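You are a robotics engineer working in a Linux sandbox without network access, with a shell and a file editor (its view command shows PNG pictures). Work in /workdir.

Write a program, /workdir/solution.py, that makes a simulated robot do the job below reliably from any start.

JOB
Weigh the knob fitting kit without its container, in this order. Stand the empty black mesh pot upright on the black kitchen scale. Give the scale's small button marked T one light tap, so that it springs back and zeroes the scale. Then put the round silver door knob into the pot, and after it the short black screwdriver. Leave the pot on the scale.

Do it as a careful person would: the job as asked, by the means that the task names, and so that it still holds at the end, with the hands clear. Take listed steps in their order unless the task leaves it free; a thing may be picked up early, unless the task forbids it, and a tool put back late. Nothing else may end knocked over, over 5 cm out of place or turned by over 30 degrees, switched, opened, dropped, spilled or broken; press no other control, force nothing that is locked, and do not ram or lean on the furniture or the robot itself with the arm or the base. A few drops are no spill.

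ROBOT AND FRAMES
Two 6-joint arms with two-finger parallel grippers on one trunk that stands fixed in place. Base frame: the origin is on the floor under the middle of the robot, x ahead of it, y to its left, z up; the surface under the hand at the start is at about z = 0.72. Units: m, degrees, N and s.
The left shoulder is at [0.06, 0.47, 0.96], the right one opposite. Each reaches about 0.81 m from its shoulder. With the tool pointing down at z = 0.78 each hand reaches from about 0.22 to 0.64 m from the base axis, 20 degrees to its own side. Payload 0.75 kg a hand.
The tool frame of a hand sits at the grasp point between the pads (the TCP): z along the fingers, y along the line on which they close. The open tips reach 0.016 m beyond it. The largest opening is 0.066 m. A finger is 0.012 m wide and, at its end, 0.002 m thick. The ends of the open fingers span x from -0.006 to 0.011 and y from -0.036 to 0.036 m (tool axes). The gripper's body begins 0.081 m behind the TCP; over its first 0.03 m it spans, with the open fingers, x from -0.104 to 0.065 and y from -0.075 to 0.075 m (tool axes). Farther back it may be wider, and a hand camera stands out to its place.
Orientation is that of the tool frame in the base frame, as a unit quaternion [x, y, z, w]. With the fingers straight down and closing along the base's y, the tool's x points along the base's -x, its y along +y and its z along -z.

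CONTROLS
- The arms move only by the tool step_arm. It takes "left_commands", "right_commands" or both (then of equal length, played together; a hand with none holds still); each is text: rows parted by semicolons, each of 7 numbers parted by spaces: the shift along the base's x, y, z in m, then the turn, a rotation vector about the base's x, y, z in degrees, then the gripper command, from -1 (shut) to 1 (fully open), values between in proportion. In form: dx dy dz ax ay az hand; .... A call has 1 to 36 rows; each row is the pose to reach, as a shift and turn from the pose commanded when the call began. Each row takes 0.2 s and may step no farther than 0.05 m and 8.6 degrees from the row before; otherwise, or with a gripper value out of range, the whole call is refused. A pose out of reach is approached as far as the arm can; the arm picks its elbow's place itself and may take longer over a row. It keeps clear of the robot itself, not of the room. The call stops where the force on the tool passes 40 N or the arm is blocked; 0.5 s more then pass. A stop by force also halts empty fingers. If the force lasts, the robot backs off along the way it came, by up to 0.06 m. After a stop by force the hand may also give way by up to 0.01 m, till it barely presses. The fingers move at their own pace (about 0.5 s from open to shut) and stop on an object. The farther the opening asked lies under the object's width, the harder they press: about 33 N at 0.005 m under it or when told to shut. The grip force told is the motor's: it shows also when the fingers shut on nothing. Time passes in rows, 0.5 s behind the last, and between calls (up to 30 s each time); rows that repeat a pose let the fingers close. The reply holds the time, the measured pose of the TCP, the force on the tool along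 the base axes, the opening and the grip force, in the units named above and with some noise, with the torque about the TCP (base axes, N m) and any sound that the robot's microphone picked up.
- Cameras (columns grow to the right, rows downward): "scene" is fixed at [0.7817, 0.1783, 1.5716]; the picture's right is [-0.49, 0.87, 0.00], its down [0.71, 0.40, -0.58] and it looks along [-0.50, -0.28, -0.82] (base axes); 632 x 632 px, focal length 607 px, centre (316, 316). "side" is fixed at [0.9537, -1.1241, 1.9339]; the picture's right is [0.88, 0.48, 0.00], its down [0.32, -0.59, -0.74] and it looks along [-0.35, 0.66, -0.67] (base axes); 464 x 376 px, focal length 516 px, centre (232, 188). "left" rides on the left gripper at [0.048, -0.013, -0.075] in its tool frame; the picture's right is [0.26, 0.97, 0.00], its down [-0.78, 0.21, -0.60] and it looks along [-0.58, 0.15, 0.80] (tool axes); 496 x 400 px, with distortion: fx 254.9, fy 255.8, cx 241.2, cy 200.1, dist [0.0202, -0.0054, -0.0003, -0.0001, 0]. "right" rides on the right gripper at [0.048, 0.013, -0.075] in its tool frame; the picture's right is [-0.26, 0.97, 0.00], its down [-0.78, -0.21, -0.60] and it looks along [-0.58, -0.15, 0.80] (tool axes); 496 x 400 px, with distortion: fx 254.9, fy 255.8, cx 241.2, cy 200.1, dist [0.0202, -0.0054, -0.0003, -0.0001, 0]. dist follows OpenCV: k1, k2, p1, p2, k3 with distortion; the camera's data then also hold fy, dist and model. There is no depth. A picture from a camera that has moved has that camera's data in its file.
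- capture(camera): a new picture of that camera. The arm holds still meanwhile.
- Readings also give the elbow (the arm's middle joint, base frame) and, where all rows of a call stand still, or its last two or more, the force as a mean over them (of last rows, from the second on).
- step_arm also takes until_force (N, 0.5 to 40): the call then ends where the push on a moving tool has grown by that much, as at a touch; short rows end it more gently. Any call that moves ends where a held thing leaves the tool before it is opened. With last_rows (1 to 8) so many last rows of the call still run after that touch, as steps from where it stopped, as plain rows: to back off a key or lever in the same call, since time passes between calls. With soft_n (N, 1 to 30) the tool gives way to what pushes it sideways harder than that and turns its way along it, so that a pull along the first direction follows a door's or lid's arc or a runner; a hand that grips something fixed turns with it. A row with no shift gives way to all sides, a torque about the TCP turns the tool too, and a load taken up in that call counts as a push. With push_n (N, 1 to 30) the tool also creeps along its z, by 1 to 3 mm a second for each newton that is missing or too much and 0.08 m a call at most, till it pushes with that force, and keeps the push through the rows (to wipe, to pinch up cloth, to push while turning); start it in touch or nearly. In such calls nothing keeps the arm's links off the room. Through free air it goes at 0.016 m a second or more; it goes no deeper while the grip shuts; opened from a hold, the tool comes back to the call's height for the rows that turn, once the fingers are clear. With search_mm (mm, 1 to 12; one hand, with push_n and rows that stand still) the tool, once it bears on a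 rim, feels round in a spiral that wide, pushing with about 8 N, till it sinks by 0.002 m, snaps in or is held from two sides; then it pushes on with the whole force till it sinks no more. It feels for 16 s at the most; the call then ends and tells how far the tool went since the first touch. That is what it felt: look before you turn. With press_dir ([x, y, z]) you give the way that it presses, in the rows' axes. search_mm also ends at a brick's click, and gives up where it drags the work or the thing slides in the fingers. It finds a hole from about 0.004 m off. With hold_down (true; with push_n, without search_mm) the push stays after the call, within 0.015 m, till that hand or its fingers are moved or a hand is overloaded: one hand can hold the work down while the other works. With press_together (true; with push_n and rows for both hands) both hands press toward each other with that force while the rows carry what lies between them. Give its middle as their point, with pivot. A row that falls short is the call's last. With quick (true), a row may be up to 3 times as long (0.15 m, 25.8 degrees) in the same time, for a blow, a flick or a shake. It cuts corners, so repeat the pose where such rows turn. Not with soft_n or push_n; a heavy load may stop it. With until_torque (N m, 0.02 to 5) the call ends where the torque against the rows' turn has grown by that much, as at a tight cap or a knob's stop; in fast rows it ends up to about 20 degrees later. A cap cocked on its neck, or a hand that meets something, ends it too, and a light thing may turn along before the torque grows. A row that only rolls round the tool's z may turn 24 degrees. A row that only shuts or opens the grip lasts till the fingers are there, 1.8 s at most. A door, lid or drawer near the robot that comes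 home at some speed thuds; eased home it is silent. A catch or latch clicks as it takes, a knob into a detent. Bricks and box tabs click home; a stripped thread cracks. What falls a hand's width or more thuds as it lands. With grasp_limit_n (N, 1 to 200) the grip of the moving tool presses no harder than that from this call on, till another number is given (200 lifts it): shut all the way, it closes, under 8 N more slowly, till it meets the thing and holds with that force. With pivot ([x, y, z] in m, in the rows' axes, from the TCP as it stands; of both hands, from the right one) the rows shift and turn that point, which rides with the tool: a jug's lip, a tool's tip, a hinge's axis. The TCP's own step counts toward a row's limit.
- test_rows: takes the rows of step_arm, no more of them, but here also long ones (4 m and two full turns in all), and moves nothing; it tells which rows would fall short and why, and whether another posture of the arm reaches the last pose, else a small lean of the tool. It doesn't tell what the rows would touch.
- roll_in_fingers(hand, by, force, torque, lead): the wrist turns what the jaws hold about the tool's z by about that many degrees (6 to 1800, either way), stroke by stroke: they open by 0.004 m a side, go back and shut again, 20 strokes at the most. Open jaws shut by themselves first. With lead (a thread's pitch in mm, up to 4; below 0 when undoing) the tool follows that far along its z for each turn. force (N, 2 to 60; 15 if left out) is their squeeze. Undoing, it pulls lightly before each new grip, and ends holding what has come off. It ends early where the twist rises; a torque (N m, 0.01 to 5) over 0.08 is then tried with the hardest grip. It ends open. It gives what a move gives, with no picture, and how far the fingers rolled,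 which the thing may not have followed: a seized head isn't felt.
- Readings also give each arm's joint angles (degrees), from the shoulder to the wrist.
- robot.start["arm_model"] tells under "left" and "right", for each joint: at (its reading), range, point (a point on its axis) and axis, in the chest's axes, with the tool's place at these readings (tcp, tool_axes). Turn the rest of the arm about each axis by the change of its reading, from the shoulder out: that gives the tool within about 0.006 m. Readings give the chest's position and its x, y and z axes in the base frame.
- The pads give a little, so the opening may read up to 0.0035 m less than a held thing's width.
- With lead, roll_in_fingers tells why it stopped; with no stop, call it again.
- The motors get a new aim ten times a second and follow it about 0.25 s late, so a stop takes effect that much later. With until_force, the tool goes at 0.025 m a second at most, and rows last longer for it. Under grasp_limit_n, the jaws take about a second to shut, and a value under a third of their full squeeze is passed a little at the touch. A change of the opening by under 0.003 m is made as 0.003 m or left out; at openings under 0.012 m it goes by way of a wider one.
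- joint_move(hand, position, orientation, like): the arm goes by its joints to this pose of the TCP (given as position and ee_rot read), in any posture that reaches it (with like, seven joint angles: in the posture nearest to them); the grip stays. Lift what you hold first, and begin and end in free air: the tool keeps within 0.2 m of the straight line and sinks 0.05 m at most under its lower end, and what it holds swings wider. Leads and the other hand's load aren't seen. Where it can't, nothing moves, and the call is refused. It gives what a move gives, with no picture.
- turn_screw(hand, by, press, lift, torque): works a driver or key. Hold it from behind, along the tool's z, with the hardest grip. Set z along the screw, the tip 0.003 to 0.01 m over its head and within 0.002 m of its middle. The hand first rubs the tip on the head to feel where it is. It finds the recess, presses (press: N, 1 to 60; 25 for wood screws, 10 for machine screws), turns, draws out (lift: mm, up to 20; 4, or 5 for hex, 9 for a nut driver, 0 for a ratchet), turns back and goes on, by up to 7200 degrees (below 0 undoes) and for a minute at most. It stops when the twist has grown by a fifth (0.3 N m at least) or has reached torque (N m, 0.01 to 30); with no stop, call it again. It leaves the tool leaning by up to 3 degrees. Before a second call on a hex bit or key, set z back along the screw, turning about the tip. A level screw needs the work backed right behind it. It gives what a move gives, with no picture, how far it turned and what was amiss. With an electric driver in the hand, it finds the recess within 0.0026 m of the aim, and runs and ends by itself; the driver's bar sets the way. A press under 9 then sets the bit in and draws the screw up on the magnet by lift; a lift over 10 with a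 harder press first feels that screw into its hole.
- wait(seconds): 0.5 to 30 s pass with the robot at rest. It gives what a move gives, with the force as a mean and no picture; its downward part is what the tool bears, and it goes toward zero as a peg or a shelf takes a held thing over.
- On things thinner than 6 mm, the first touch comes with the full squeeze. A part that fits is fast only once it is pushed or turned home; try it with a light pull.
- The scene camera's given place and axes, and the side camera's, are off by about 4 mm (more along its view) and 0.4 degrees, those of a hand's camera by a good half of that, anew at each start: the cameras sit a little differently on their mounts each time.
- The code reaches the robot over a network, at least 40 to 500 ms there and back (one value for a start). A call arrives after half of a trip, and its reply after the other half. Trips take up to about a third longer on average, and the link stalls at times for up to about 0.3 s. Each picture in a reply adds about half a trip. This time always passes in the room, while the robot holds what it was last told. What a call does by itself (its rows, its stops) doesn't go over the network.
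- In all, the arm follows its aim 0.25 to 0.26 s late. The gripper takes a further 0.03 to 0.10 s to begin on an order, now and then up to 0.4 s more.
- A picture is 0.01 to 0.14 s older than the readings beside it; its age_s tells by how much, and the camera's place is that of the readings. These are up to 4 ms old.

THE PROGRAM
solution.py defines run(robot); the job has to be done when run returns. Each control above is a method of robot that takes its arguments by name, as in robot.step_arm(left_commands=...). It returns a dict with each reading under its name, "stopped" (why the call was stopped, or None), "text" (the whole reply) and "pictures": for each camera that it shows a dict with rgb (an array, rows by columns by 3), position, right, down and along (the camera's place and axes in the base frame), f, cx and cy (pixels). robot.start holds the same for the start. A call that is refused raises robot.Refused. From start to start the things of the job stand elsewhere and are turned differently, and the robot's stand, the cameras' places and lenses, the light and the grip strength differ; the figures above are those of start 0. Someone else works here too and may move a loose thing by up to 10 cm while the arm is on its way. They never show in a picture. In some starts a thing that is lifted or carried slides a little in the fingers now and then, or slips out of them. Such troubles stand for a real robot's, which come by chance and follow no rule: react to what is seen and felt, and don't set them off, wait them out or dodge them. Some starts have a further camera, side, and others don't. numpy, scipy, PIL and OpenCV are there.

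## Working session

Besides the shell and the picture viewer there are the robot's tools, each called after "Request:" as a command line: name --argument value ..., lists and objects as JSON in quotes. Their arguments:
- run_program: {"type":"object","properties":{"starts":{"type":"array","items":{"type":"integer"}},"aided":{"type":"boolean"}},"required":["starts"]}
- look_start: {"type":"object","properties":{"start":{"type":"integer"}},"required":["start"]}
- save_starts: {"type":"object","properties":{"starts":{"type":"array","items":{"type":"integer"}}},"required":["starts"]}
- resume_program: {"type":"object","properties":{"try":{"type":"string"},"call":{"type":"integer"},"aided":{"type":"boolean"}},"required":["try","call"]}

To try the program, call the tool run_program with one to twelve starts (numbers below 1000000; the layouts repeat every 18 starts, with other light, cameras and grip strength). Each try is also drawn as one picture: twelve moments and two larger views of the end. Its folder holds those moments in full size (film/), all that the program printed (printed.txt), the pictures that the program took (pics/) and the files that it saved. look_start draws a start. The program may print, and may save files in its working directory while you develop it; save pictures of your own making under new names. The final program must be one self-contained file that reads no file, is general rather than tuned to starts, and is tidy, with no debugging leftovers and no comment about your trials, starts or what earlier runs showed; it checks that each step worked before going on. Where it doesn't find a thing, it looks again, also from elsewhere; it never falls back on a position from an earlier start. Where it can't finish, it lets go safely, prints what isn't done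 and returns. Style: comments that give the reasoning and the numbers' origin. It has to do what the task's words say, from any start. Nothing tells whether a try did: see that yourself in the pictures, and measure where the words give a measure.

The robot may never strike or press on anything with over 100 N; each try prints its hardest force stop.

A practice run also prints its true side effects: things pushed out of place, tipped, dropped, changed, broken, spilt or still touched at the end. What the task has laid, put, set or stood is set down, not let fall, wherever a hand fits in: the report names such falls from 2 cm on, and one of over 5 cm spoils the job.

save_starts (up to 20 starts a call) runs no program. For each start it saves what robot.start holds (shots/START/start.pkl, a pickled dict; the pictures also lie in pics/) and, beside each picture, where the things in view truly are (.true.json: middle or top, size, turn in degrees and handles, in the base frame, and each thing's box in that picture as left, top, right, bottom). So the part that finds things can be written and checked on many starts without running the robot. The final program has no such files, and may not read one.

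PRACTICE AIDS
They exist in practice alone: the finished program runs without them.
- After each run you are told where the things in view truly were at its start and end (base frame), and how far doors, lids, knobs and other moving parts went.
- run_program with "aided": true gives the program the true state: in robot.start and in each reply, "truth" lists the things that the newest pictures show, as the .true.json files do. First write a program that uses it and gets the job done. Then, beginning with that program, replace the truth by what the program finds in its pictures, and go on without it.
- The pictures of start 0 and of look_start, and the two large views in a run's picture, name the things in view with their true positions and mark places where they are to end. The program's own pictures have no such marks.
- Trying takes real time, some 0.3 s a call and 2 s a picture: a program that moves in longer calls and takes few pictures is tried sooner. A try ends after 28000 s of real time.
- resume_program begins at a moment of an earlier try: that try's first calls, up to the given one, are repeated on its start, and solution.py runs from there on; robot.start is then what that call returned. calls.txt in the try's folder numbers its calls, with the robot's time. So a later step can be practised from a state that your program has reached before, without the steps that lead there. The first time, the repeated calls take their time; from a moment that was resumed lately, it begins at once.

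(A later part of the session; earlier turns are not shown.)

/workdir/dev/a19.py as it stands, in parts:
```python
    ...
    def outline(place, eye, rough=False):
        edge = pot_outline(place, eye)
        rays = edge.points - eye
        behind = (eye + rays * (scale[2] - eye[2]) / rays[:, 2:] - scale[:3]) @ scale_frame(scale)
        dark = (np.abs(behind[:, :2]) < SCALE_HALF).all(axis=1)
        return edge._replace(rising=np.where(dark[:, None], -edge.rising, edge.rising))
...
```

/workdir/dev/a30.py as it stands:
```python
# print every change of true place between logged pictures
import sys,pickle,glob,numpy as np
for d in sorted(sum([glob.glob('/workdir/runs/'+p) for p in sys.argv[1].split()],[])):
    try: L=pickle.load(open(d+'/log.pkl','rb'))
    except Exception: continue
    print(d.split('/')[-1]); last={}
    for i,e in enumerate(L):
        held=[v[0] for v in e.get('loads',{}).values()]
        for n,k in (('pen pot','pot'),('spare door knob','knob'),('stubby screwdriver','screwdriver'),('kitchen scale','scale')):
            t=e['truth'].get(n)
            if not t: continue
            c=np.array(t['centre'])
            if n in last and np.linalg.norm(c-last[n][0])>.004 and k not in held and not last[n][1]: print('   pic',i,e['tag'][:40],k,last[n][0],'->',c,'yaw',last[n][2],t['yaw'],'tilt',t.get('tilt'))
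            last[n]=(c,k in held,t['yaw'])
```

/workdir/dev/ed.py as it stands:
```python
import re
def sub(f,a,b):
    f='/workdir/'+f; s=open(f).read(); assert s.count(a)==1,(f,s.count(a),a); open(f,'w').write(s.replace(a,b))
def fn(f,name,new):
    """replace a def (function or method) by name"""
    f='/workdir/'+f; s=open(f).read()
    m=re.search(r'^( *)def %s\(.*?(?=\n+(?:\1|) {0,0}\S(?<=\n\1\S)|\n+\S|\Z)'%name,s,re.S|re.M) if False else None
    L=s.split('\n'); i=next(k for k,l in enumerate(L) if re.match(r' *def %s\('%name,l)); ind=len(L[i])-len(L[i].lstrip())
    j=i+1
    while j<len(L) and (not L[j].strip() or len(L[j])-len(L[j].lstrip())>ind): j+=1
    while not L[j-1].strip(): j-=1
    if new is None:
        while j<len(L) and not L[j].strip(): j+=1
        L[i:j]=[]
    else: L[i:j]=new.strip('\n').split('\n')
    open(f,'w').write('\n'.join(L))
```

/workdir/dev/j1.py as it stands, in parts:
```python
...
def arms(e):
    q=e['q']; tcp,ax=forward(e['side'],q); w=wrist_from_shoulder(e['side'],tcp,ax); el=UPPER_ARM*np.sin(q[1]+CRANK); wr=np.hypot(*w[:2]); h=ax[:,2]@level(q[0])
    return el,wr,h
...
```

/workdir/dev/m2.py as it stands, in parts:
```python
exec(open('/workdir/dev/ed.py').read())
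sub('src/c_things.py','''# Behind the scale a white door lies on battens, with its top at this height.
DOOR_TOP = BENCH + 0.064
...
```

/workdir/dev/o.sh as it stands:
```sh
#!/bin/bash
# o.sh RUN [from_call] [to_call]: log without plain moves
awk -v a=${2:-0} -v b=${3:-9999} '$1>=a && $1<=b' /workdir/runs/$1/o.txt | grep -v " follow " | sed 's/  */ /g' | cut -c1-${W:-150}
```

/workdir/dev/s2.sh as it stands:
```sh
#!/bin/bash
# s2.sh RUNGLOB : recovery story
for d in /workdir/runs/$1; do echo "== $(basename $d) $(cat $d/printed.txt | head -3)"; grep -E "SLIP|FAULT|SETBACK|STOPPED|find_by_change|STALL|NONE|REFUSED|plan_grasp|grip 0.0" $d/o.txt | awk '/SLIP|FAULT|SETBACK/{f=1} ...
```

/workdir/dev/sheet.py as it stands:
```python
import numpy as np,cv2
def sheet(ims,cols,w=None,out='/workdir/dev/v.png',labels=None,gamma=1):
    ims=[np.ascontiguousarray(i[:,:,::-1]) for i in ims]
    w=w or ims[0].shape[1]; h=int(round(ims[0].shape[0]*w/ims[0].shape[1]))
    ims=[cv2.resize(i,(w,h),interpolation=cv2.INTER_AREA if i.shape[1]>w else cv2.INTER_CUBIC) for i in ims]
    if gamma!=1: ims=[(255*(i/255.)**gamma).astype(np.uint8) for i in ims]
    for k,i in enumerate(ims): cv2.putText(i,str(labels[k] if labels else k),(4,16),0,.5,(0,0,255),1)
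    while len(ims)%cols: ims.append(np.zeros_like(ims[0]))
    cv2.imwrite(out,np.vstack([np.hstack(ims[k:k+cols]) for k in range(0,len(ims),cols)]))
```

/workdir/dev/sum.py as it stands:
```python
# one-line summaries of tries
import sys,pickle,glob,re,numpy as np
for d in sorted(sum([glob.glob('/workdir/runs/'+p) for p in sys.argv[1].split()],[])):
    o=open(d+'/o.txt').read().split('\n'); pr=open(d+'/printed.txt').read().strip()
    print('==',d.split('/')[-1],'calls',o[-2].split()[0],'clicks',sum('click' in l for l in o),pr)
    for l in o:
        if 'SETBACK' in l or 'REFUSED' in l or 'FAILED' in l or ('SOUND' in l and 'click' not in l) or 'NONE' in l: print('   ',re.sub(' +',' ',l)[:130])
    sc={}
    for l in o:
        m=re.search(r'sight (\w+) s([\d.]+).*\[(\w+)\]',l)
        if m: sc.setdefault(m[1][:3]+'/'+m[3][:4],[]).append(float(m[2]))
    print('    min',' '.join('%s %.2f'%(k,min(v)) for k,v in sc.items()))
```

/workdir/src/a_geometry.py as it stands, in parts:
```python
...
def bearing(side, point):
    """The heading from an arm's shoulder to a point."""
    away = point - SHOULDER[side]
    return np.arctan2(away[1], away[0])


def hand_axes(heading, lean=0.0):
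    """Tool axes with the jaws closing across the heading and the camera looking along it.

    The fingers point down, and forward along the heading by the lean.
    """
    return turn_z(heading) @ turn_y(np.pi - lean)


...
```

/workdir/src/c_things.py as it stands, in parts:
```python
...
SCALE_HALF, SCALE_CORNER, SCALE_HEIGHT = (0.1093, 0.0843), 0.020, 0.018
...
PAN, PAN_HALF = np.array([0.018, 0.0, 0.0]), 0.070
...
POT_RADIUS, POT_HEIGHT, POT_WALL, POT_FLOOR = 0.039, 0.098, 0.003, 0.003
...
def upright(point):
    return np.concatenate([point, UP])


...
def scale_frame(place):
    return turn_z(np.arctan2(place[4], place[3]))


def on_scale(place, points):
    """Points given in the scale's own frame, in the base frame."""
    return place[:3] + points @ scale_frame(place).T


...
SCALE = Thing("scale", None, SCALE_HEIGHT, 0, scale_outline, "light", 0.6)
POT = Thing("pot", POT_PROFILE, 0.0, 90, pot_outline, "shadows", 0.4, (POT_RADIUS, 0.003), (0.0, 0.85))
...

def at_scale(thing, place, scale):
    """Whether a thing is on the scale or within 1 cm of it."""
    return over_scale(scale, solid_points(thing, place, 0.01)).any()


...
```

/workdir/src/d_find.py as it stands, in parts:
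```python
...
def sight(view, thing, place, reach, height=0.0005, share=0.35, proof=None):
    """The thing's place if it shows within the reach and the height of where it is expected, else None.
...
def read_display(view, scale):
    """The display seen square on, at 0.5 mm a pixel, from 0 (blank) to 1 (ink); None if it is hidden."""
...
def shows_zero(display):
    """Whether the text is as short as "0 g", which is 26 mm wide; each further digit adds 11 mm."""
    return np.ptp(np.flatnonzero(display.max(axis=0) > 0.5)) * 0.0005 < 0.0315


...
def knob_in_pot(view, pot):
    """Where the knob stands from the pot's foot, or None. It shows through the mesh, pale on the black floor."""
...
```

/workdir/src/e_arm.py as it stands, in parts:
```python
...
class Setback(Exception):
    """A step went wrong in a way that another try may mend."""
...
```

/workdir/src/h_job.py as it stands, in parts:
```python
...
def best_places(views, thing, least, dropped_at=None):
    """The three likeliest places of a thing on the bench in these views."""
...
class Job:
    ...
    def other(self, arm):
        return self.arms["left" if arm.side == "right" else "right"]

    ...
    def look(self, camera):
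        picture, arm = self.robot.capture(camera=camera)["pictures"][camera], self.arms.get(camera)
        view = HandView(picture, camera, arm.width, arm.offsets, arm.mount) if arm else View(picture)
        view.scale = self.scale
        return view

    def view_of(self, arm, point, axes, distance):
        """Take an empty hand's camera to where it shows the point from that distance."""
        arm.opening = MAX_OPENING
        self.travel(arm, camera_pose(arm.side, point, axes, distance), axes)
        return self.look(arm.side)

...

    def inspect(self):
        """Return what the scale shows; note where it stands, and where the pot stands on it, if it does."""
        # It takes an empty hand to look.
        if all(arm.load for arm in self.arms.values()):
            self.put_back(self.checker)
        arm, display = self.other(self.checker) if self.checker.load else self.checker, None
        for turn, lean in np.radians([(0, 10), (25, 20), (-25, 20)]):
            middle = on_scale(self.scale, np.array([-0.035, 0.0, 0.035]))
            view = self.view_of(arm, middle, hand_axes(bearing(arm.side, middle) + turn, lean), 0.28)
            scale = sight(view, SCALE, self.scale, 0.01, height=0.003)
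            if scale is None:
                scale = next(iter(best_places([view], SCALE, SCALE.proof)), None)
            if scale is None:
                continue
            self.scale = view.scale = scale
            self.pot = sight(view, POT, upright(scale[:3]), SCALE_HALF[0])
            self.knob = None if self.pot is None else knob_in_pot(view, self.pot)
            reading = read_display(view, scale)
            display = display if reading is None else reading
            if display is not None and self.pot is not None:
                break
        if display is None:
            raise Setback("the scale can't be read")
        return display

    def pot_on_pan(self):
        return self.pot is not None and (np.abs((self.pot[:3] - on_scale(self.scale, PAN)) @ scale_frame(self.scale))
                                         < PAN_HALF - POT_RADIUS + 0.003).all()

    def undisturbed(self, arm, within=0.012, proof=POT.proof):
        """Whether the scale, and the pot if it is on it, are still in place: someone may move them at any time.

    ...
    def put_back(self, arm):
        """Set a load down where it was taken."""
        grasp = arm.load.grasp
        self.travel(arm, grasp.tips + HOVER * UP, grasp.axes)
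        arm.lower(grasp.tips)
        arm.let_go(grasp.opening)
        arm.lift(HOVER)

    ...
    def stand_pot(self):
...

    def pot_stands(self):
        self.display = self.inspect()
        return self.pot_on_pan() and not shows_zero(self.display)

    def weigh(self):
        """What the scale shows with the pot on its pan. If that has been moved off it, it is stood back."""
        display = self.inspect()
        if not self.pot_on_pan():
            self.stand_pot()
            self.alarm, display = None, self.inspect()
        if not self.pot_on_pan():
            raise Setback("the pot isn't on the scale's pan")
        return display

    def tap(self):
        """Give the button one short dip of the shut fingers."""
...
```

View /workdir/runs/035_start45/film.png

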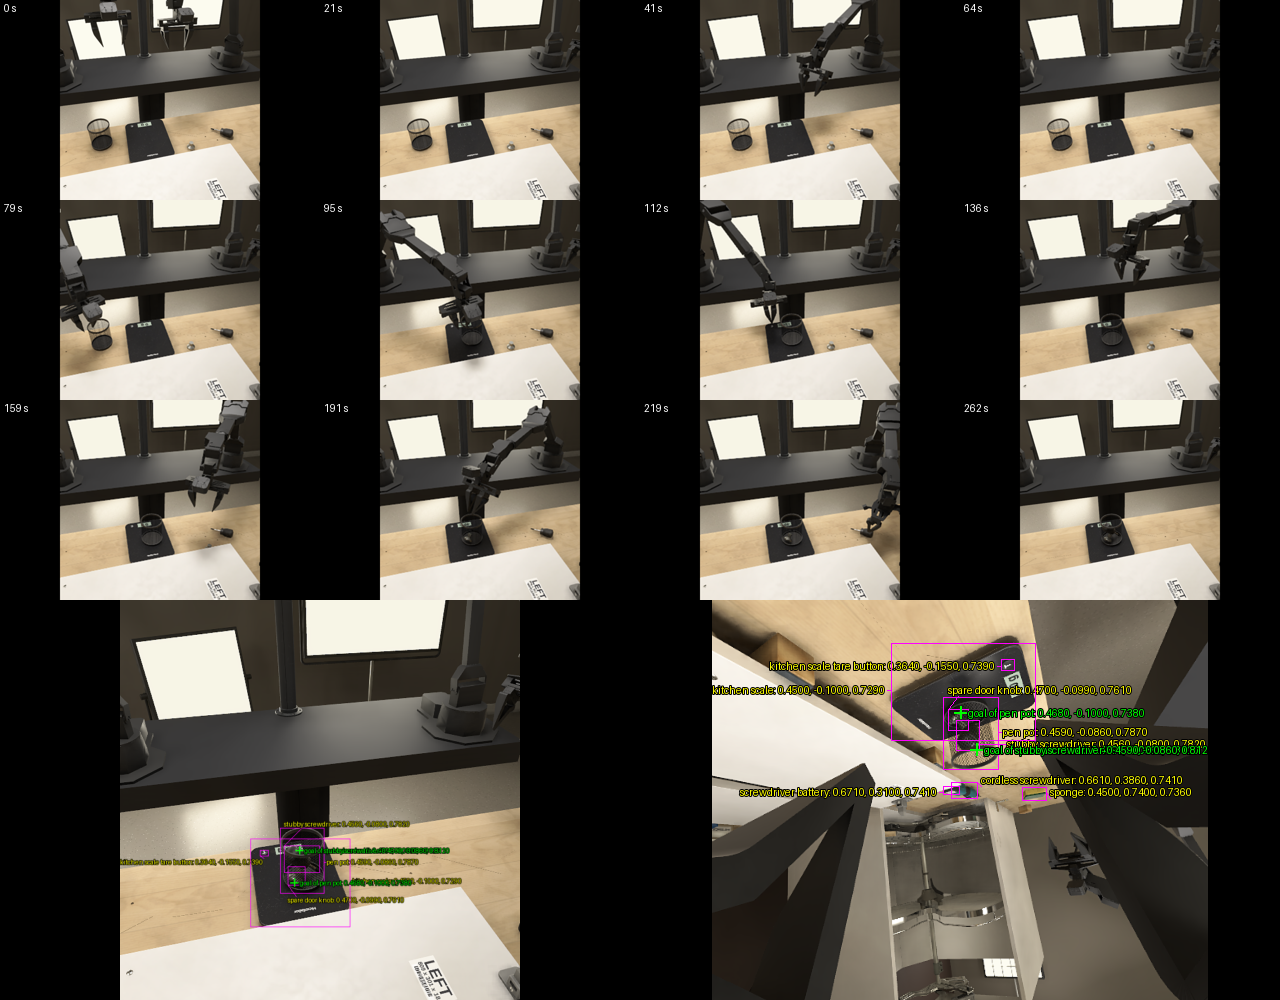

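Request:
run_program --starts '[54,55,56,57,58,59,60,61,62,63,64,65]'

```text
start 54: the program ran to its end; ended at 293 s after 139 calls; force stops 0; side effects: none; picture: runs/036_start54/film.png
truly, at the start (base frame, m): pen pot middle [0.513, -0.312, 0.769], turned -76.0 degrees; kitchen scale pan top [0.468, -0.1, 0.738], turned -90.0 degrees; kitchen scale tare button middle [0.364, -0.155, 0.739], slid to -0.0 (shut 0.0, open 0.002); spare door knob middle [0.522, 0.129, 0.734], turned 123.0 degrees; stubby screwdriver middle [0.395, 0.149, 0.736], turned -160.0 degrees; kitchen scale middle [0.45, -0.1, 0.729], turned -90.0 degrees
truly, at the end (base frame, m): pen pot middle [0.453, -0.085, 0.787], turned -62.0 degrees; kitchen scale pan top [0.468, -0.1, 0.738], turned -90.0 degrees; kitchen scale tare button middle [0.364, -0.155, 0.739], slid to -0.0 (shut 0.0, open 0.002); spare door knob middle [0.451, -0.093, 0.756], turned 142.0 degrees; stubby screwdriver middle [0.454, -0.084, 0.786], turned 96.0 degrees; cordless screwdriver middle [0.661, 0.386, 0.741], turned 8.0 degrees; screwdriver battery middle [0.671, 0.31, 0.741], turned 8.0 degrees; kitchen scale middle [0.45, -0.1, 0.729], turned -90.0 degrees; sponge middle [0.45, 0.74, 0.736]
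truly, parts that move: kitchen scale tare button slides from 0 (shut) to 2 (open) mm: -0 at the start, -0 to -0 on the way, -0 at the end; screwdriver bit holder turns from 0 (shut) to 360 (open) degrees: 0 at the start, 0 to 0 on the way, 0 at the end; screwdriver reverse button slides from 0 (shut) to 3 (open) mm: -0 at the start, -0 to -0 on the way, -0 at the end; left door release clip turns from 0 (shut) to 16 (open) degrees: -0 at the start, -0 to -0 on the way, -0 at the end; screwdriver forward button slides from 0 (shut) to 3 (open) mm: -0 at the start, -0 to -0 on the way, -0 at the end

start 55: the program ran to its end; ended at 232 s after 136 calls; force stops 0; side effects: none; picture: runs/036_start55/film.png
truly, at the start (base frame, m): pen pot middle [0.447, -0.16, 0.769], turned 10.0 degrees; kitchen scale pan top [0.468, 0.0, 0.738], turned -90.0 degrees; kitchen scale tare button middle [0.364, -0.055, 0.739], slid to -0.0 (shut 0.0, open 0.002); spare door knob middle [0.358, 0.274, 0.734], turned -78.0 degrees; stubby screwdriver middle [0.496, 0.202, 0.736], turned 42.0 degrees; kitchen scale middle [0.45, 0.0, 0.729], turned -90.0 degrees
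truly, at the end (base frame, m): pen pot middle [0.47, -0.003, 0.787], turned -24.0 degrees; kitchen scale pan top [0.468, 0.0, 0.738], turned -90.0 degrees; kitchen scale tare button middle [0.364, -0.055, 0.739], slid to -0.0 (shut 0.0, open 0.002); spare door knob middle [0.483, -0.018, 0.756], turned -90.0 degrees; stubby screwdriver middle [0.473, 0.002, 0.781], turned 69.0 degrees; screwdriver battery middle [0.671, 0.41, 0.741], turned 8.0 degrees; cordless screwdriver middle [0.66, 0.486, 0.741], turned 8.0 degrees; left door release clip middle [0.772, -0.515, 0.812], turned to -0.0 degrees (shut 0.0, open 16.0)
truly, parts that move: kitchen scale tare button slides from 0 (shut) to 2 (open) mm: -0 at the start, -0 to -0 on the way, -0 at the end; screwdriver bit holder turns from 0 (shut) to 360 (open) degrees: 0 at the start, 0 to 0 on the way, 0 at the end; left door release clip turns from 0 (shut) to 16 (open) degrees: -0 at the start, -0 to -0 on the way, -0 at the end; screwdriver reverse button slides from 0 (shut) to 3 (open) mm: -0 at the start, -0 to -0 on the way, -0 at the end; screwdriver forward button slides from 0 (shut) to 3 (open) mm: -0 at the start, -0 to -0 on the way, -0 at the end

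start 56: the program ran to its end; ended at 243 s after 137 calls; force stops 0; side effects: none; picture: runs/036_start56/film.png
truly, at the start (base frame, m): pen pot middle [0.391, -0.299, 0.769], turned -30.0 degrees; kitchen scale pan top [0.468, -0.1, 0.738], turned -90.0 degrees; kitchen scale tare button middle [0.364, -0.155, 0.739], slid to -0.0 (shut 0.0, open 0.002); spare door knob middle [0.396, 0.099, 0.734], turned -78.0 degrees; stubby screwdriver middle [0.498, 0.168, 0.736], turned -100.0 degrees; kitchen scale middle [0.45, -0.1, 0.729], turned -90.0 degrees
truly, at the end (base frame, m): pen pot middle [0.454, -0.08, 0.787], turned -44.0 degrees; kitchen scale pan top [0.468, -0.1, 0.738], turned -90.0 degrees; kitchen scale tare button middle [0.364, -0.155, 0.739], slid to -0.0 (shut 0.0, open 0.002); spare door knob middle [0.454, -0.066, 0.756], turned -125.0 degrees; stubby screwdriver middle [0.449, -0.077, 0.781], turned 156.0 degrees; cordless screwdriver middle [0.66, 0.386, 0.741], turned 8.0 degrees; screwdriver battery middle [0.671, 0.31, 0.741], turned 8.0 degrees; kitchen scale middle [0.45, -0.1, 0.729], turned -90.0 degrees; sponge middle [0.45, 0.74, 0.736]
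truly, parts that move: kitchen scale tare button slides from 0 (shut) to 2 (open) mm: -0 at the start, -0 to -0 on the way, -0 at the end; screwdriver bit holder turns from 0 (shut) to 360 (open) degrees: 0 at the start, 0 to 0 on the way, 0 at the end; screwdriver reverse button slides from 0 (shut) to 3 (open) mm: -0 at the start, -0 to -0 on the way, -0 at the end; screwdriver forward button slides from 0 (shut) to 3 (open) mm: -0 at the start, -0 to -0 on the way, -0 at the end

start 57: the program ran to its end; ended at 256 s after 139 calls; force stops 0; side effects: none; picture: runs/036_start57/film.png
truly, at the start (base frame, m): pen pot middle [0.445, -0.189, 0.769], turned -102.0 degrees; kitchen scale pan top [0.468, 0.0, 0.738], turned -90.0 degrees; kitchen scale tare button middle [0.364, -0.055, 0.739], slid to -0.0 (shut 0.0, open 0.002); spare door knob middle [0.361, 0.203, 0.734], turned 148.0 degrees; stubby screwdriver middle [0.416, 0.304, 0.736], turned -123.0 degrees; kitchen scale middle [0.45, 0.0, 0.729], turned -90.0 degrees
truly, at the end (base frame, m): pen pot middle [0.468, -0.006, 0.787], turned -147.0 degrees; kitchen scale pan top [0.468, 0.0, 0.738], turned -90.0 degrees; kitchen scale tare button middle [0.364, -0.055, 0.739], slid to -0.0 (shut 0.0, open 0.002); spare door knob middle [0.482, -0.02, 0.756], turned -159.0 degrees; stubby screwdriver middle [0.468, 0.0, 0.781], turned 95.0 degrees; screwdriver battery middle [0.671, 0.41, 0.741], turned 8.0 degrees; cordless screwdriver middle [0.661, 0.486, 0.741], turned 8.0 degrees; left door release clip middle [0.772, -0.515, 0.812], turned to -0.0 degrees (shut 0.0, open 16.0)
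truly, parts that move: kitchen scale tare button slides from 0 (shut) to 2 (open) mm: -0 at the start, -0 to -0 on the way, -0 at the end; screwdriver bit holder turns from 0 (shut) to 360 (open) degrees: 0 at the start, 0 to 0 on the way, 0 at the end; left door release clip turns from 0 (shut) to 16 (open) degrees: -0 at the start, -0 to -0 on the way, -0 at the end; screwdriver reverse button slides from 0 (shut) to 3 (open) mm: -0 at the start, -0 to -0 on the way, -0 at the end; screwdriver forward button slides from 0 (shut) to 3 (open) mm: -0 at the start, -0 to -0 on the way, -0 at the end

start 58: the program ran to its end; ended at 223 s after 131 calls; force stops 0; side effects: none; picture: runs/036_start58/film.png
truly, at the start (base frame, m): pen pot middle [0.549, -0.177, 0.769], turned -118.0 degrees; kitchen scale pan top [0.518, 0.0, 0.738], turned -90.0 degrees; kitchen scale tare button middle [0.414, -0.055, 0.739], slid to -0.0 (shut 0.0, open 0.002); spare door knob middle [0.496, 0.216, 0.734], turned 30.0 degrees; stubby screwdriver middle [0.572, 0.288, 0.736], turned -178.0 degrees; kitchen scale middle [0.5, 0.0, 0.729], turned -90.0 degrees
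truly, at the end (base frame, m): pen pot middle [0.504, 0.017, 0.787], turned -145.0 degrees; kitchen scale pan top [0.518, 0.0, 0.738], turned -90.0 degrees; kitchen scale tare button middle [0.414, -0.055, 0.739], slid to -0.0 (shut 0.0, open 0.002); spare door knob middle [0.513, 0.007, 0.756], turned 56.0 degrees; stubby screwdriver middle [0.497, 0.021, 0.782], turned -180.0 degrees; screwdriver battery middle [0.721, 0.41, 0.741], turned 8.0 degrees; cordless screwdriver middle [0.711, 0.486, 0.741], turned 8.0 degrees
truly, parts that move: kitchen scale tare button slides from 0 (shut) to 2 (open) mm: -0 at the start, -0 to -0 on the way, -0 at the end; screwdriver reverse button slides from 0 (shut) to 3 (open) mm: -0 at the start, -0 to -0 on the way, -0 at the end; screwdriver forward button slides from 0 (shut) to 3 (open) mm: -0 at the start, -0 to -0 on the way, -0 at the end; screwdriver bit holder turns from 0 (shut) to 360 (open) degrees: 0 at the start, 0 to 0 on the way, 0 at the end

start 59: the program ran to its end; ended at 286 s after 142 calls; force stops 0; side effects: none; picture: runs/036_start59/film.png
truly, at the start (base frame, m): pen pot middle [0.564, -0.327, 0.769], turned 130.0 degrees; kitchen scale pan top [0.518, -0.05, 0.738], turned -90.0 degrees; kitchen scale tare button middle [0.414, -0.105, 0.739], slid to -0.0 (shut 0.0, open 0.002); spare door knob middle [0.517, 0.239, 0.734], turned 33.0 degrees; stubby screwdriver middle [0.571, 0.125, 0.736], turned 72.0 degrees; kitchen scale middle [0.5, -0.05, 0.729], turned -90.0 degrees
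truly, at the end (base frame, m): pen pot middle [0.505, -0.028, 0.787], turned 142.0 degrees; kitchen scale pan top [0.518, -0.05, 0.738], turned -90.0 degrees; kitchen scale tare button middle [0.414, -0.105, 0.739], slid to -0.0 (shut 0.0, open 0.002); spare door knob middle [0.506, -0.021, 0.756], turned 6.0 degrees; stubby screwdriver middle [0.499, -0.029, 0.782], turned 162.0 degrees; cordless screwdriver middle [0.71, 0.436, 0.741], turned 8.0 degrees; screwdriver battery middle [0.721, 0.36, 0.741], turned 8.0 degrees
truly, parts that move: kitchen scale tare button slides from 0 (shut) to 2 (open) mm: -0 at the start, -0 to -0 on the way, -0 at the end; screwdriver bit holder turns from 0 (shut) to 360 (open) degrees: 0 at the start, 0 to 0 on the way, 0 at the end; screwdriver reverse button slides from 0 (shut) to 3 (open) mm: -0 at the start, -0 to -0 on the way, -0 at the end; screwdriver forward button slides from 0 (shut) to 3 (open) mm: -0 at the start, -0 to -0 on the way, -0 at the end; left door release clip turns from 0 (shut) to 16 (open) degrees: -0 at the start, -0 to -0 on the way, -0 at the end

start 60: the program ran to its end; ended at 411 s after 204 calls; force stops 0; side effects: none; picture: runs/036_start60/film.png
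truly, at the start (base frame, m): pen pot middle [0.435, -0.363, 0.769], turned -102.0 degrees; kitchen scale pan top [0.418, -0.05, 0.738], turned -90.0 degrees; kitchen scale tare button middle [0.314, -0.105, 0.739], slid to -0.0 (shut 0.0, open 0.002); spare door knob middle [0.375, 0.152, 0.734], turned -43.0 degrees; stubby screwdriver middle [0.439, 0.142, 0.736], turned 77.0 degrees; kitchen scale middle [0.4, -0.05, 0.729], turned -90.0 degrees
truly, at the end (base frame, m): pen pot middle [0.421, -0.054, 0.787], turned -101.0 degrees; kitchen scale pan top [0.418, -0.05, 0.738], turned -90.0 degrees; kitchen scale tare button middle [0.314, -0.105, 0.739], slid to -0.0 (shut 0.0, open 0.002); spare door knob middle [0.419, -0.053, 0.756], turned -13.0 degrees; stubby screwdriver middle [0.422, -0.047, 0.782], turned 75.0 degrees; cordless screwdriver middle [0.611, 0.436, 0.741], turned 8.0 degrees; screwdriver battery middle [0.621, 0.36, 0.741], turned 8.0 degrees; left door release clip middle [0.722, -0.565, 0.812], turned to -0.0 degrees (shut 0.0, open 16.0); padded batten middle [0.7, -0.265, 0.743], turned -89.0 degrees; kitchen scale middle [0.4, -0.05, 0.729], turned -90.0 degrees; left door panel middle [0.696, -0.175, 0.78], turned 1.0 degrees
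truly, parts that move: kitchen scale tare button slides from 0 (shut) to 2 (open) mm: -0 at the start, -0 to -0 on the way, -0 at the end; left door release clip turns from 0 (shut) to 16 (open) degrees: -0 at the start, -0 to -0 on the way, -0 at the end; screwdriver reverse button slides from 0 (shut) to 3 (open) mm: -0 at the start, -0 to -0 on the way, -0 at the end; screwdriver forward button slides from 0 (shut) to 3 (open) mm: -0 at the start, -0 to -0 on the way, -0 at the end; screwdriver bit holder turns from 0 (shut) to 360 (open) degrees: 0 at the start, 0 to 0 on the way, 0 at the end

start 61: the program ran to its end; ended at 240 s after 142 calls; force stops 0; side effects: none; picture: runs/036_start61/film.png
truly, at the start (base frame, m): pen pot middle [0.367, -0.243, 0.769], turned -23.0 degrees; kitchen scale pan top [0.418, -0.05, 0.738], turned -90.0 degrees; kitchen scale tare button middle [0.314, -0.105, 0.739], slid to -0.0 (shut 0.0, open 0.002); spare door knob middle [0.315, 0.226, 0.734], turned 78.0 degrees; stubby screwdriver middle [0.442, 0.267, 0.736], turned 166.0 degrees; kitchen scale middle [0.4, -0.05, 0.729], turned -90.0 degrees
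truly, at the end (base frame, m): pen pot middle [0.421, -0.054, 0.787], turned -42.0 degrees; kitchen scale pan top [0.418, -0.05, 0.738], turned -90.0 degrees; kitchen scale tare button middle [0.314, -0.105, 0.739], slid to -0.0 (shut 0.0, open 0.002); spare door knob middle [0.41, -0.043, 0.756], turned 82.0 degrees; stubby screwdriver middle [0.424, -0.048, 0.781], turned 80.0 degrees; cordless screwdriver middle [0.61, 0.436, 0.741], turned 8.0 degrees; screwdriver battery middle [0.621, 0.36, 0.741], turned 8.0 degrees; left door release clip middle [0.722, -0.565, 0.812], turned to -0.0 degrees (shut 0.0, open 16.0); padded batten middle [0.7, -0.265, 0.743], turned -89.0 degrees; kitchen scale middle [0.4, -0.05, 0.729], turned -90.0 degrees; left door panel middle [0.696, -0.175, 0.78], turned 1.0 degrees
truly, parts that move: kitchen scale tare button slides from 0 (shut) to 2 (open) mm: -0 at the start, -0 to -0 on the way, -0 at the end; left door release clip turns from 0 (shut) to 16 (open) degrees: -0 at the start, -0 to -0 on the way, -0 at the end; screwdriver reverse button slides from 0 (shut) to 3 (open) mm: -0 at the start, -0 to -0 on the way, -0 at the end; screwdriver forward button slides from 0 (shut) to 3 (open) mm: -0 at the start, -0 to -0 on the way, -0 at the end; screwdriver bit holder turns from 0 (shut) to 360 (open) degrees: 0 at the start, 0 to 0 on the way, 0 at the end

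start 62: the program ran to its end; ended at 242 s after 136 calls; force stops 0; side effects: none; picture: runs/036_start62/film.png
truly, at the start (base frame, m): pen pot middle [0.497, -0.346, 0.769], turned 95.0 degrees; kitchen scale pan top [0.468, -0.05, 0.738], turned -90.0 degrees; kitchen scale tare button middle [0.364, -0.105, 0.739], slid to -0.0 (shut 0.0, open 0.002); spare door knob middle [0.398, 0.166, 0.734], turned 4.0 degrees; stubby screwdriver middle [0.484, 0.237, 0.736], turned 112.0 degrees; kitchen scale middle [0.45, -0.05, 0.729], turned -90.0 degrees
truly, at the end (base frame, m): pen pot middle [0.454, -0.04, 0.787], turned 34.0 degrees; kitchen scale pan top [0.468, -0.05, 0.738], turned -90.0 degrees; kitchen scale tare button middle [0.364, -0.105, 0.739], slid to -0.0 (shut 0.0, open 0.002); spare door knob middle [0.44, -0.038, 0.756], turned 49.0 degrees; stubby screwdriver middle [0.455, -0.034, 0.782], turned 88.0 degrees; cordless screwdriver middle [0.661, 0.436, 0.741], turned 8.0 degrees; screwdriver battery middle [0.671, 0.36, 0.741], turned 8.0 degrees; kitchen scale middle [0.45, -0.05, 0.729], turned -90.0 degrees
truly, parts that move: kitchen scale tare button slides from 0 (shut) to 2 (open) mm: -0 at the start, -0 to -0 on the way, -0 at the end; screwdriver bit holder turns from 0 (shut) to 360 (open) degrees: 0 at the start, 0 to 0 on the way, 0 at the end; screwdriver reverse button slides from 0 (shut) to 3 (open) mm: -0 at the start, -0 to -0 on the way, -0 at the end; screwdriver forward button slides from 0 (shut) to 3 (open) mm: -0 at the start, -0 to -0 on the way, -0 at the end; left door release clip turns from 0 (shut) to 16 (open) degrees: -0 at the start, -0 to -0 on the way, -0 at the end

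start 63: the program ran to its end; ended at 233 s after 139 calls; force stops 0; side effects: none; picture: runs/036_start63/film.png
truly, at the start (base frame, m): pen pot middle [0.418, -0.283, 0.769], turned -35.0 degrees; kitchen scale pan top [0.468, -0.1, 0.738], turned -90.0 degrees; kitchen scale tare button middle [0.364, -0.155, 0.739], slid to -0.0 (shut 0.0, open 0.002); spare door knob middle [0.523, 0.058, 0.734], turned -23.0 degrees; stubby screwdriver middle [0.479, 0.213, 0.736], turned -133.0 degrees; kitchen scale middle [0.45, -0.1, 0.729], turned -90.0 degrees
truly, at the end (base frame, m): pen pot middle [0.46, -0.083, 0.787], turned -54.0 degrees; kitchen scale pan top [0.468, -0.1, 0.738], turned -90.0 degrees; kitchen scale tare button middle [0.364, -0.155, 0.739], slid to -0.0 (shut 0.0, open 0.002); spare door knob middle [0.46, -0.084, 0.756], turned -68.0 degrees; stubby screwdriver middle [0.455, -0.079, 0.782], turned 113.0 degrees; cordless screwdriver middle [0.661, 0.386, 0.741], turned 8.0 degrees; screwdriver battery middle [0.671, 0.31, 0.741], turned 8.0 degrees; kitchen scale middle [0.45, -0.1, 0.729], turned -90.0 degrees; sponge middle [0.45, 0.74, 0.736]
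truly, parts that move: kitchen scale tare button slides from 0 (shut) to 2 (open) mm: -0 at the start, -0 to -0 on the way, -0 at the end; screwdriver forward button slides from 0 (shut) to 3 (open) mm: -0 at the start, -0 to -0 on the way, -0 at the end; screwdriver reverse button slides from 0 (shut) to 3 (open) mm: -0 at the start, -0 to -0 on the way, -0 at the end; screwdriver bit holder turns from 0 (shut) to 360 (open) degrees: 0 at the start, 0 to 0 on the way, 0 at the end

start 64: the program ran to its end; ended at 224 s after 139 calls; force stops 0; side effects: none; picture: runs/036_start64/film.png
truly, at the start (base frame, m): pen pot middle [0.487, -0.345, 0.769], turned 76.0 degrees; kitchen scale pan top [0.468, -0.05, 0.738], turned -90.0 degrees; kitchen scale tare button middle [0.364, -0.105, 0.739], slid to -0.0 (shut 0.0, open 0.002); spare door knob middle [0.346, 0.167, 0.734], turned -121.0 degrees; stubby screwdriver middle [0.495, 0.099, 0.736], turned 42.0 degrees; kitchen scale middle [0.45, -0.05, 0.729], turned -90.0 degrees
truly, at the end (base frame, m): pen pot middle [0.456, -0.036, 0.787], turned 63.0 degrees; kitchen scale pan top [0.468, -0.05, 0.738], turned -90.0 degrees; kitchen scale tare button middle [0.364, -0.105, 0.739], slid to -0.0 (shut 0.0, open 0.002); spare door knob middle [0.462, -0.046, 0.756], turned -69.0 degrees; stubby screwdriver middle [0.452, -0.029, 0.781], turned 87.0 degrees; cordless screwdriver middle [0.661, 0.436, 0.741], turned 8.0 degrees; screwdriver battery middle [0.671, 0.36, 0.741], turned 8.0 degrees; kitchen scale middle [0.45, -0.05, 0.729], turned -90.0 degrees
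truly, parts that move: kitchen scale tare button slides from 0 (shut) to 2 (open) mm: -0 at the start, -0 to -0 on the way, -0 at the end; screwdriver reverse button slides from 0 (shut) to 3 (open) mm: -0 at the start, -0 to -0 on the way, -0 at the end; screwdriver forward button slides from 0 (shut) to 3 (open) mm: -0 at the start, -0 to -0 on the way, -0 at the end; screwdriver bit holder turns from 0 (shut) to 360 (open) degrees: 0 at the start, 0 to 0 on the way, 0 at the end; left door release clip turns from 0 (shut) to 16 (open) degrees: -0 at the start, -0 to -0 on the way, -0 at the end

start 65: the program ran to its end; ended at 233 s after 138 calls; force stops 0; side effects: none; picture: runs/036_start65/film.png
truly, at the start (base frame, m): pen pot middle [0.421, -0.263, 0.769], turned 0.0 degrees; kitchen scale pan top [0.468, 0.0, 0.738], turned -90.0 degrees; kitchen scale tare button middle [0.364, -0.055, 0.739], slid to -0.0 (shut 0.0, open 0.002); spare door knob middle [0.549, 0.124, 0.734], turned -77.0 degrees; stubby screwdriver middle [0.53, 0.248, 0.736], turned -85.0 degrees; kitchen scale middle [0.45, 0.0, 0.729], turned -90.0 degrees
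truly, at the end (base frame, m): pen pot middle [0.467, -0.003, 0.787], turned -39.0 degrees; kitchen scale pan top [0.468, 0.0, 0.738], turned -90.0 degrees; kitchen scale tare button middle [0.364, -0.055, 0.739], slid to -0.0 (shut 0.0, open 0.002); spare door knob middle [0.468, -0.018, 0.756], turned -112.0 degrees; stubby screwdriver middle [0.464, -0.003, 0.788], turned 67.0 degrees; screwdriver battery middle [0.671, 0.41, 0.741], turned 8.0 degrees; cordless screwdriver middle [0.661, 0.486, 0.741], turned 8.0 degrees; left door release clip middle [0.772, -0.515, 0.812], turned to -0.0 degrees (shut 0.0, open 16.0)
truly, parts that move: kitchen scale tare button slides from 0 (shut) to 2 (open) mm: -0 at the start, -0 to -0 on the way, -0 at the end; screwdriver bit holder turns from 0 (shut) to 360 (open) degrees: 0 at the start, 0 to 0 on the way, 0 at the end; left door release clip turns from 0 (shut) to 16 (open) degrees: -0 at the start, -0 to -0 on the way, -0 at the end; screwdriver reverse button slides from 0 (shut) to 3 (open) mm: -0 at the start, -0 to -0 on the way, -0 at the end; screwdriver forward button slides from 0 (shut) to 3 (open) mm: -0 at the start, -0 to -0 on the way, -0 at the end
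```

```bash
cd /workdir; python3 dev/sum.py '036_*' | grep -v "  min " | cut -c1-150; dev/s2.sh 036_start60
```

```text
== 036_start54 calls 139 clicks 1 
     33 84.1 sight NONE pot s0.00 v0.72 [ 526. -311. 720.] [close_in] 
     35 88.0 sight NONE pot s0.07 v1.00 [ 520. -334. 721.] [close_in] 
== 036_start55 calls 136 clicks 1 
== 036_start56 calls 137 clicks 1 
== 036_start57 calls 139 clicks 1 
== 036_start58 calls 131 clicks 1 
== 036_start59 calls 142 clicks 1 
     78 159.3 sight NONE knob s0.00 v1.00 [506. 231. 719.] [close_in] 
     80 163.9 sight NONE knob s0.00 v1.00 [494. 236. 719.] [close_in] 
== 036_start60 calls 204 clicks 1 
     62 116.1 sight NONE scale s0.53 v0.96 [396. -52. 737.] [undisturbed] 
     63 118.3 SETBACK the pot has been moved
     69 136.8 sight NONE scale s0.55 v0.96 [395. -50. 738.] [inspect] 
     71 143.3 sight NONE scale s0.58 v1.00 [394. -50. 739.] [inspect] 
     73 151.2 sight NONE scale s0.58 v0.96 [395. -51. 738.] [inspect] 
     73 151.2 SETBACK the scale can't be read
     75 157.7 sight NONE scale s0.55 v0.95 [395. -51. 738.] [inspect] 
     79 169.9 sight NONE scale s0.58 v0.96 [396. -50. 738.] [inspect] 
     79 169.9 SETBACK the scale can't be read
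     81 176.3 sight NONE scale s0.54 v0.95 [395. -50. 738.] [inspect] 
== 036_start61 calls 142 clicks 1 
== 036_start62 calls 136 clicks 1 
== 036_start63 calls 139 clicks 1 
== 036_start64 calls 139 clicks 1 
== 036_start65 calls 138 clicks 1 
== 036_start60 
 63 118.3 SETBACK the pot has been moved
 69 136.8 sight NONE scale s0.55 v0.96 [395. -50. 738.] [inspect] 
 71 143.3 sight NONE scale s0.58 v1.00 [394. -50. 739.] [inspect] 
 73 151.2 sight NONE scale s0.58 v0.96 [395. -51. 738.] [inspect] 
 73 151.2 SETBACK the scale can't be read
 75 157.7 sight NONE scale s0.55 v0.95 [395. -51. 738.] [inspect] 
 79 169.9 sight NONE scale s0.58 v0.96 [396. -50. 738.] [inspect] 
 79 169.9 SETBACK the scale can't be read
 81 176.3 sight NONE scale s0.54 v0.95 [395. -50. 738.] [inspect] 
101 213.3 grip 0.0 -> 2.4 
110 223.3 lower STALL 
144 302.7 plan_grasp lean 12 width 15.8 (0.6s)
153 316.4 grip 0.0 -> 14.0 
178 358.7 plan_grasp lean 24 width 34.3 
187 376.1 grip 0.0 -> 34.0 
```

```bash
cd /workdir && W=130 dev/o.sh 036_start60 44 118 | grep -v "search\|knob_in"; cat dev/q.py
```

```text
 49 98.1 grip 32.0 -> 31.9 miss [ 1. -0.9 -1.1] 
 52 102.9 pic 17 right inspect<pot_stands
 52 102.9 sight scale s0.99 v0.94 [395. -50. 738.] [inspect] 
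 52 102.9 sight pot s0.57 v1.00 [413. -52. 738.] [inspect] 
 52 102.9 shows_zero False width 48.0 
 62 116.1 pic 18 left undisturbed<tap
 62 116.1 sight NONE scale s0.53 v0.96 [396. -52. 737.] [undisturbed] 
 63 118.3 SETBACK the pot has been moved
 69 136.8 pic 19 left inspect<weigh<zeroed
 69 136.8 sight NONE scale s0.55 v0.96 [395. -50. 738.] [inspect] 
 71 143.3 pic 20 left inspect<weigh<zeroed
 71 143.3 sight NONE scale s0.58 v1.00 [394. -50. 739.] [inspect] 
 73 151.2 pic 21 left inspect<weigh<zeroed
 73 151.2 sight NONE scale s0.58 v0.96 [395. -51. 738.] [inspect] 
 73 151.2 SETBACK the scale can't be read
 75 157.7 pic 22 left inspect<weigh<zeroed
 75 157.7 sight NONE scale s0.55 v0.95 [395. -51. 738.] [inspect] 
 77 163.9 pic 23 left inspect<weigh<zeroed
 77 163.9 sight scale s0.62 v1.00 [394. -50. 739.] [inspect] 
 77 163.9 sight pot s0.57 v0.95 [332. -39. 739.] [inspect] 
 79 169.9 pic 24 left inspect<weigh<zeroed
 79 169.9 sight NONE scale s0.58 v0.96 [396. -50. 738.] [inspect] 
 79 169.9 SETBACK the scale can't be read
 81 176.3 pic 25 left inspect<weigh<zeroed
 81 176.3 sight NONE scale s0.54 v0.95 [395. -50. 738.] [inspect] 
 83 182.6 pic 26 left inspect<weigh<zeroed
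 83 182.6 sight scale s0.61 v1.00 [394. -50. 739.] [inspect] 
 83 182.6 sight pot s0.61 v0.95 [332. -39. 739.] [inspect] 
 85 188.6 pic 27 left inspect<weigh<zeroed
 85 188.6 sight scale s0.61 v0.96 [395. -51. 737.] [inspect] 
 85 188.6 sight pot s0.48 v0.84 [333. -41. 737.] [inspect] (0.5s)
 87 194.2 pic 28 scene survey<take<stand_pot<weigh<zeroed
 88 194.2 pic 29 side survey<take<stand_pot<weigh<zeroed
 89 194.2 pic 30 left survey<take<stand_pot<weigh<zeroed
 90 194.2 pic 31 right survey<take<stand_pot<weigh<zeroed
 92 201.8 pic 32 right close_in<take<stand_pot<weigh<zeroed
 92 201.8 sight pot s0.71 v0.97 [333. -39. 737.] [close_in] 
 92 201.8 plan_pinch lean 0 width 3.0 
 94 205.3 pic 33 right close_in<take<stand_pot<weigh<zeroed
 94 205.3 sight pot s0.50 v0.74 [332. -39. 733.] [close_in] 
101 213.3 grip 0.0 -> 2.4 miss [ 1.1 2.1 -0.3] 
104 217.1 pic 34 left undisturbed<stand_pot<weigh<zeroed
104 217.1 sight scale s1.00 v0.88 [396. -53. 737.] [undisturbed] 
110 223.3 lower STALL 
111 224.7 grip 32.0 -> 32.1 miss [ 0.7 0.4 -0.4] 
115 238.8 pic 35 left inspect<weigh<zeroed
115 238.8 sight scale s0.93 v0.95 [395. -51. 738.] [inspect] 
115 238.8 sight pot s0.59 v1.00 [416. -55. 737.] [inspect] 
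115 238.8 shows_zero False width 48.0 
import sys,pickle; sys.path.insert(0,'/workdir/dev')
from sheet import sheet
L=pickle.load(open(sys.argv[1]+'/log.pkl','rb')); ids=[int(a) for a in sys.argv[4:]]
sheet([L[i]['pic']['rgb'] for i in ids],int(sys.argv[2]),int(sys.argv[3]),labels=[f"{i} {L[i]['tag']}" for i in ids],gamma=.8)
```

```bash
cd /workdir && python3 dev/q.py runs/036_start60 3 400 18 19 20 27 28 32
```

```text
(no output)
```

View /workdir/dev/v.png

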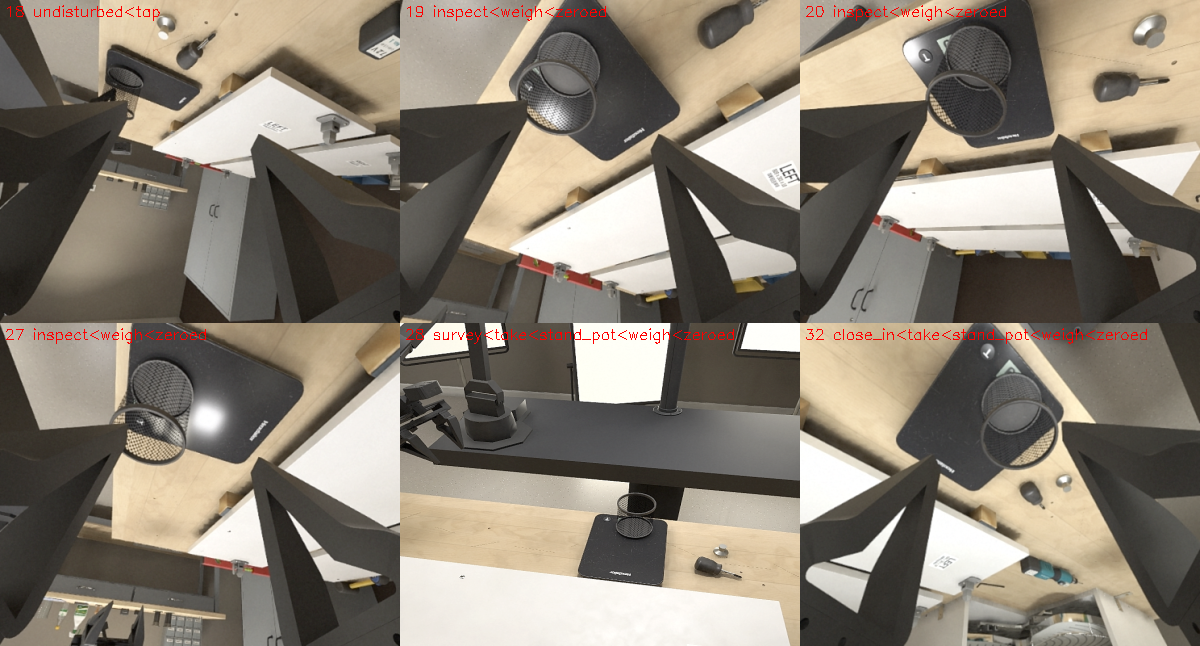

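```bash
cd /workdir && cat > /tmp/e.py <<'EOF'
import sys; sys.path.insert(0,'/workdir/dev')
from ed import *
fn('src/h_job.py','inspect','''
    def inspect(self):
        """Note where the scale and the pot stand. Returns what it shows, or None if the pot isn't on its pan."""
        # It takes an empty hand to look.
        if all(arm.load for arm in self.arms.values()):
            self.put_back(self.checker)
        arm, display = self.other(self.checker) if self.checker.load else self.checker, None
        for turn, lean in np.radians([(0, 10), (25, 20), (-25, 20)]):
            middle = on_scale(self.scale, np.array([-0.035, 0.0, 0.035]))
            view = self.view_of(arm, middle, hand_axes(bearing(arm.side, middle) + turn, lean), 0.28)
            # The pot may hide the display, which makes two fifths of the outline.
            scale = sight(view, SCALE, self.scale, 0.01, height=0.003, proof=0.42)
            if scale is None:
                scale = next(iter(best_places([view], SCALE, SCALE.proof)), None)
            if scale is None:
                continue
            self.scale = view.scale = scale
            self.pot = sight(view, POT, upright(scale[:3]), SCALE_HALF[0])
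            reading = read_display(view, scale)
            display = display if reading is None else reading
            if self.pot is None:
                continue
            if not on_pan(scale, self.pot):
                return None
            self.knob = knob_in_pot(view, self.pot)
            if display is not None:
                return display
        if self.pot is not None:
            raise Setback("the scale can't be read")
        return None
''')
fn('src/h_job.py','pot_on_pan',None)
fn('src/h_job.py','pot_stands','''
    def pot_stands(self):
        self.display = self.inspect()
        return self.display is not None and not shows_zero(self.display)
''')
fn('src/h_job.py','weigh','''
    def weigh(self):
        """What the scale shows with the pot on its pan. If that has been moved off it, it is stood back."""
        display = self.inspect()
        if display is None:
            self.stand_pot()
            self.alarm, display = None, self.inspect()
        if display is None:
            raise Setback("the pot isn't on the scale's pan")
        return display
''')
sub('src/c_things.py','''def at_scale(thing''','''def on_pan(scale, pot):
    """Whether all of the pot's foot is on the pan, to within the cameras' 3 mm."""
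    return (np.abs((pot[:3] - on_scale(scale, PAN)) @ scale_frame(scale)) < PAN_HALF - POT_RADIUS + 0.003).all()


def at_scale(thing''')
EOF
python3 /tmp/e.py; grep -n pot_on_pan src/*.py
python3 - <<'EOF'
import glob,re
# real moves of the pot on the scale seen so far
for d in sorted(glob.glob('/workdir/runs/0[1-3]*_*')):
    try: L=open(d+'/o.txt').read().split('\n')
    except: continue
    w=[l for l in L if 'stand_pot<weigh' in l]
    if w:
        i=L.index(w[0]); p=[l for l in L[:i] if 'pot s' in l and 'inspect' in l]
        print(d[14:],w[0].split('weigh')[-1],re.sub(' +',' ',p[-1])[:90])
EOF
python3 dev/a30.py '02[0-4]_* 03[0-4]_*' 2>&1 | grep -i pot | head -20 | cut -c1-140
```

```text
021_start1024 <zeroed  66 138.9 sight pot s0.50 v0.89 [-0.9 -0.3 0.3] a0 tilt0 [inspect] (0.6s)
023_start9 <zeroed  63 122.0 sight pot s0.74 v1.00 [ 1.7 -0.9 -0.2] a0 tilt0 [inspect] (0.6s)
032_start1055 <is_in  99 184.0 sight NONE pot s0.06 v0.54 [-13.4 -20.2 8.2] a0 tilt90 [inspect] (0.6s)
036_start60 <zeroed  85 188.6 sight pot s0.48 v0.84 [333. -41. 737.] [inspect] (0.5s)
   pic 22 inspect<weigh<weight_added pot [ 0.451 -0.032  0.787] -> [ 0.454 -0.035  0.787] yaw 74.0 73.0 tilt 0
   pic 8 leads<take<stand_pot pot [ 0.391 -0.299  0.769] -> [ 0.419 -0.389  0.769] yaw -30.0 -29.0 tilt 0
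   pic 14 undisturbed<tap pot [ 0.506 -0.03   0.787] -> [ 0.449 -0.054  0.787] yaw 146.0 146.0 tilt 0
   pic 22 inspect<weigh<weight_added pot [0.47  0.    0.787] -> [ 0.474 -0.003  0.787] yaw -25.0 -25.0 tilt 0
   pic 11 close_in<take<stand_pot pot [ 0.435 -0.363  0.769] -> [ 0.393 -0.423  0.769] yaw -102.0 -104.0 tilt 0
   pic 11 close_in<take<stand_pot pot [ 0.367 -0.243  0.769] -> [ 0.376 -0.332  0.769] yaw -23.0 -24.0 tilt 0
   pic 11 close_in<take<stand_pot pot [ 0.418 -0.283  0.769] -> [ 0.393 -0.349  0.769] yaw -35.0 -34.0 tilt 0
   pic 11 close_in<take<stand_pot pot [ 0.487 -0.345  0.769] -> [ 0.485 -0.267  0.769] yaw 76.0 75.0 tilt 0
   pic 27 inspect<weigh<weight_added pot [0.504 0.016 0.787] -> [0.509 0.012 0.787] yaw -145.0 -145.0 tilt 0
   pic 14 undisturbed<tap pot [ 0.457 -0.084  0.787] -> [ 0.427 -0.085  0.787] yaw -51.0 -51.0 tilt 0
   pic 11 close_in<take<stand_pot pot [ 0.487 -0.345  0.769] -> [ 0.43  -0.325  0.769] yaw 76.0 78.0 tilt 0
   pic 15 inspect<pot_stands pot [ 0.43  -0.325  0.769] -> [ 0.45  -0.207  0.769] yaw 78.0 88.0 tilt 0
   pic 12 inspect<pot_stands pot [ 0.391 -0.299  0.769] -> [ 0.427 -0.158  0.787] yaw -30.0 -30.0 tilt 0
   pic 12 inspect<pot_stands pot [ 0.445 -0.189  0.769] -> [ 0.459 -0.164  0.769] yaw -102.0 -98.0 tilt 0
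   pic 29 inspect<weigh<weight_added pot [0.476 0.002 0.787] -> [ 0.479 -0.001  0.787] yaw -140.0 -139.0 tilt 0
   pic 12 inspect<pot_stands pot [ 0.564 -0.327  0.769] -> [ 0.547 -0.354  0.769] yaw 130.0 -173.0 tilt 0
   pic 18 close_in<take<stand_pot pot [ 0.547 -0.354  0.769] -> [ 0.586 -0.305  0.769] yaw -173.0 -174.0 tilt 0
   pic 12 inspect<pot_stands pot [ 0.367 -0.243  0.769] -> [ 0.385 -0.203  0.769] yaw -23.0 -22.0 tilt 0
   pic 12 inspect<pot_stands pot [ 0.497 -0.346  0.769] -> [ 0.37  -0.198  0.76 ] yaw 95.0 89.0 tilt 90
   pic 15 close_in<take<stand_pot pot [ 0.559 -0.325  0.769] -> [ 0.578 -0.245  0.769] yaw 151.0 149.0 tilt 0
```

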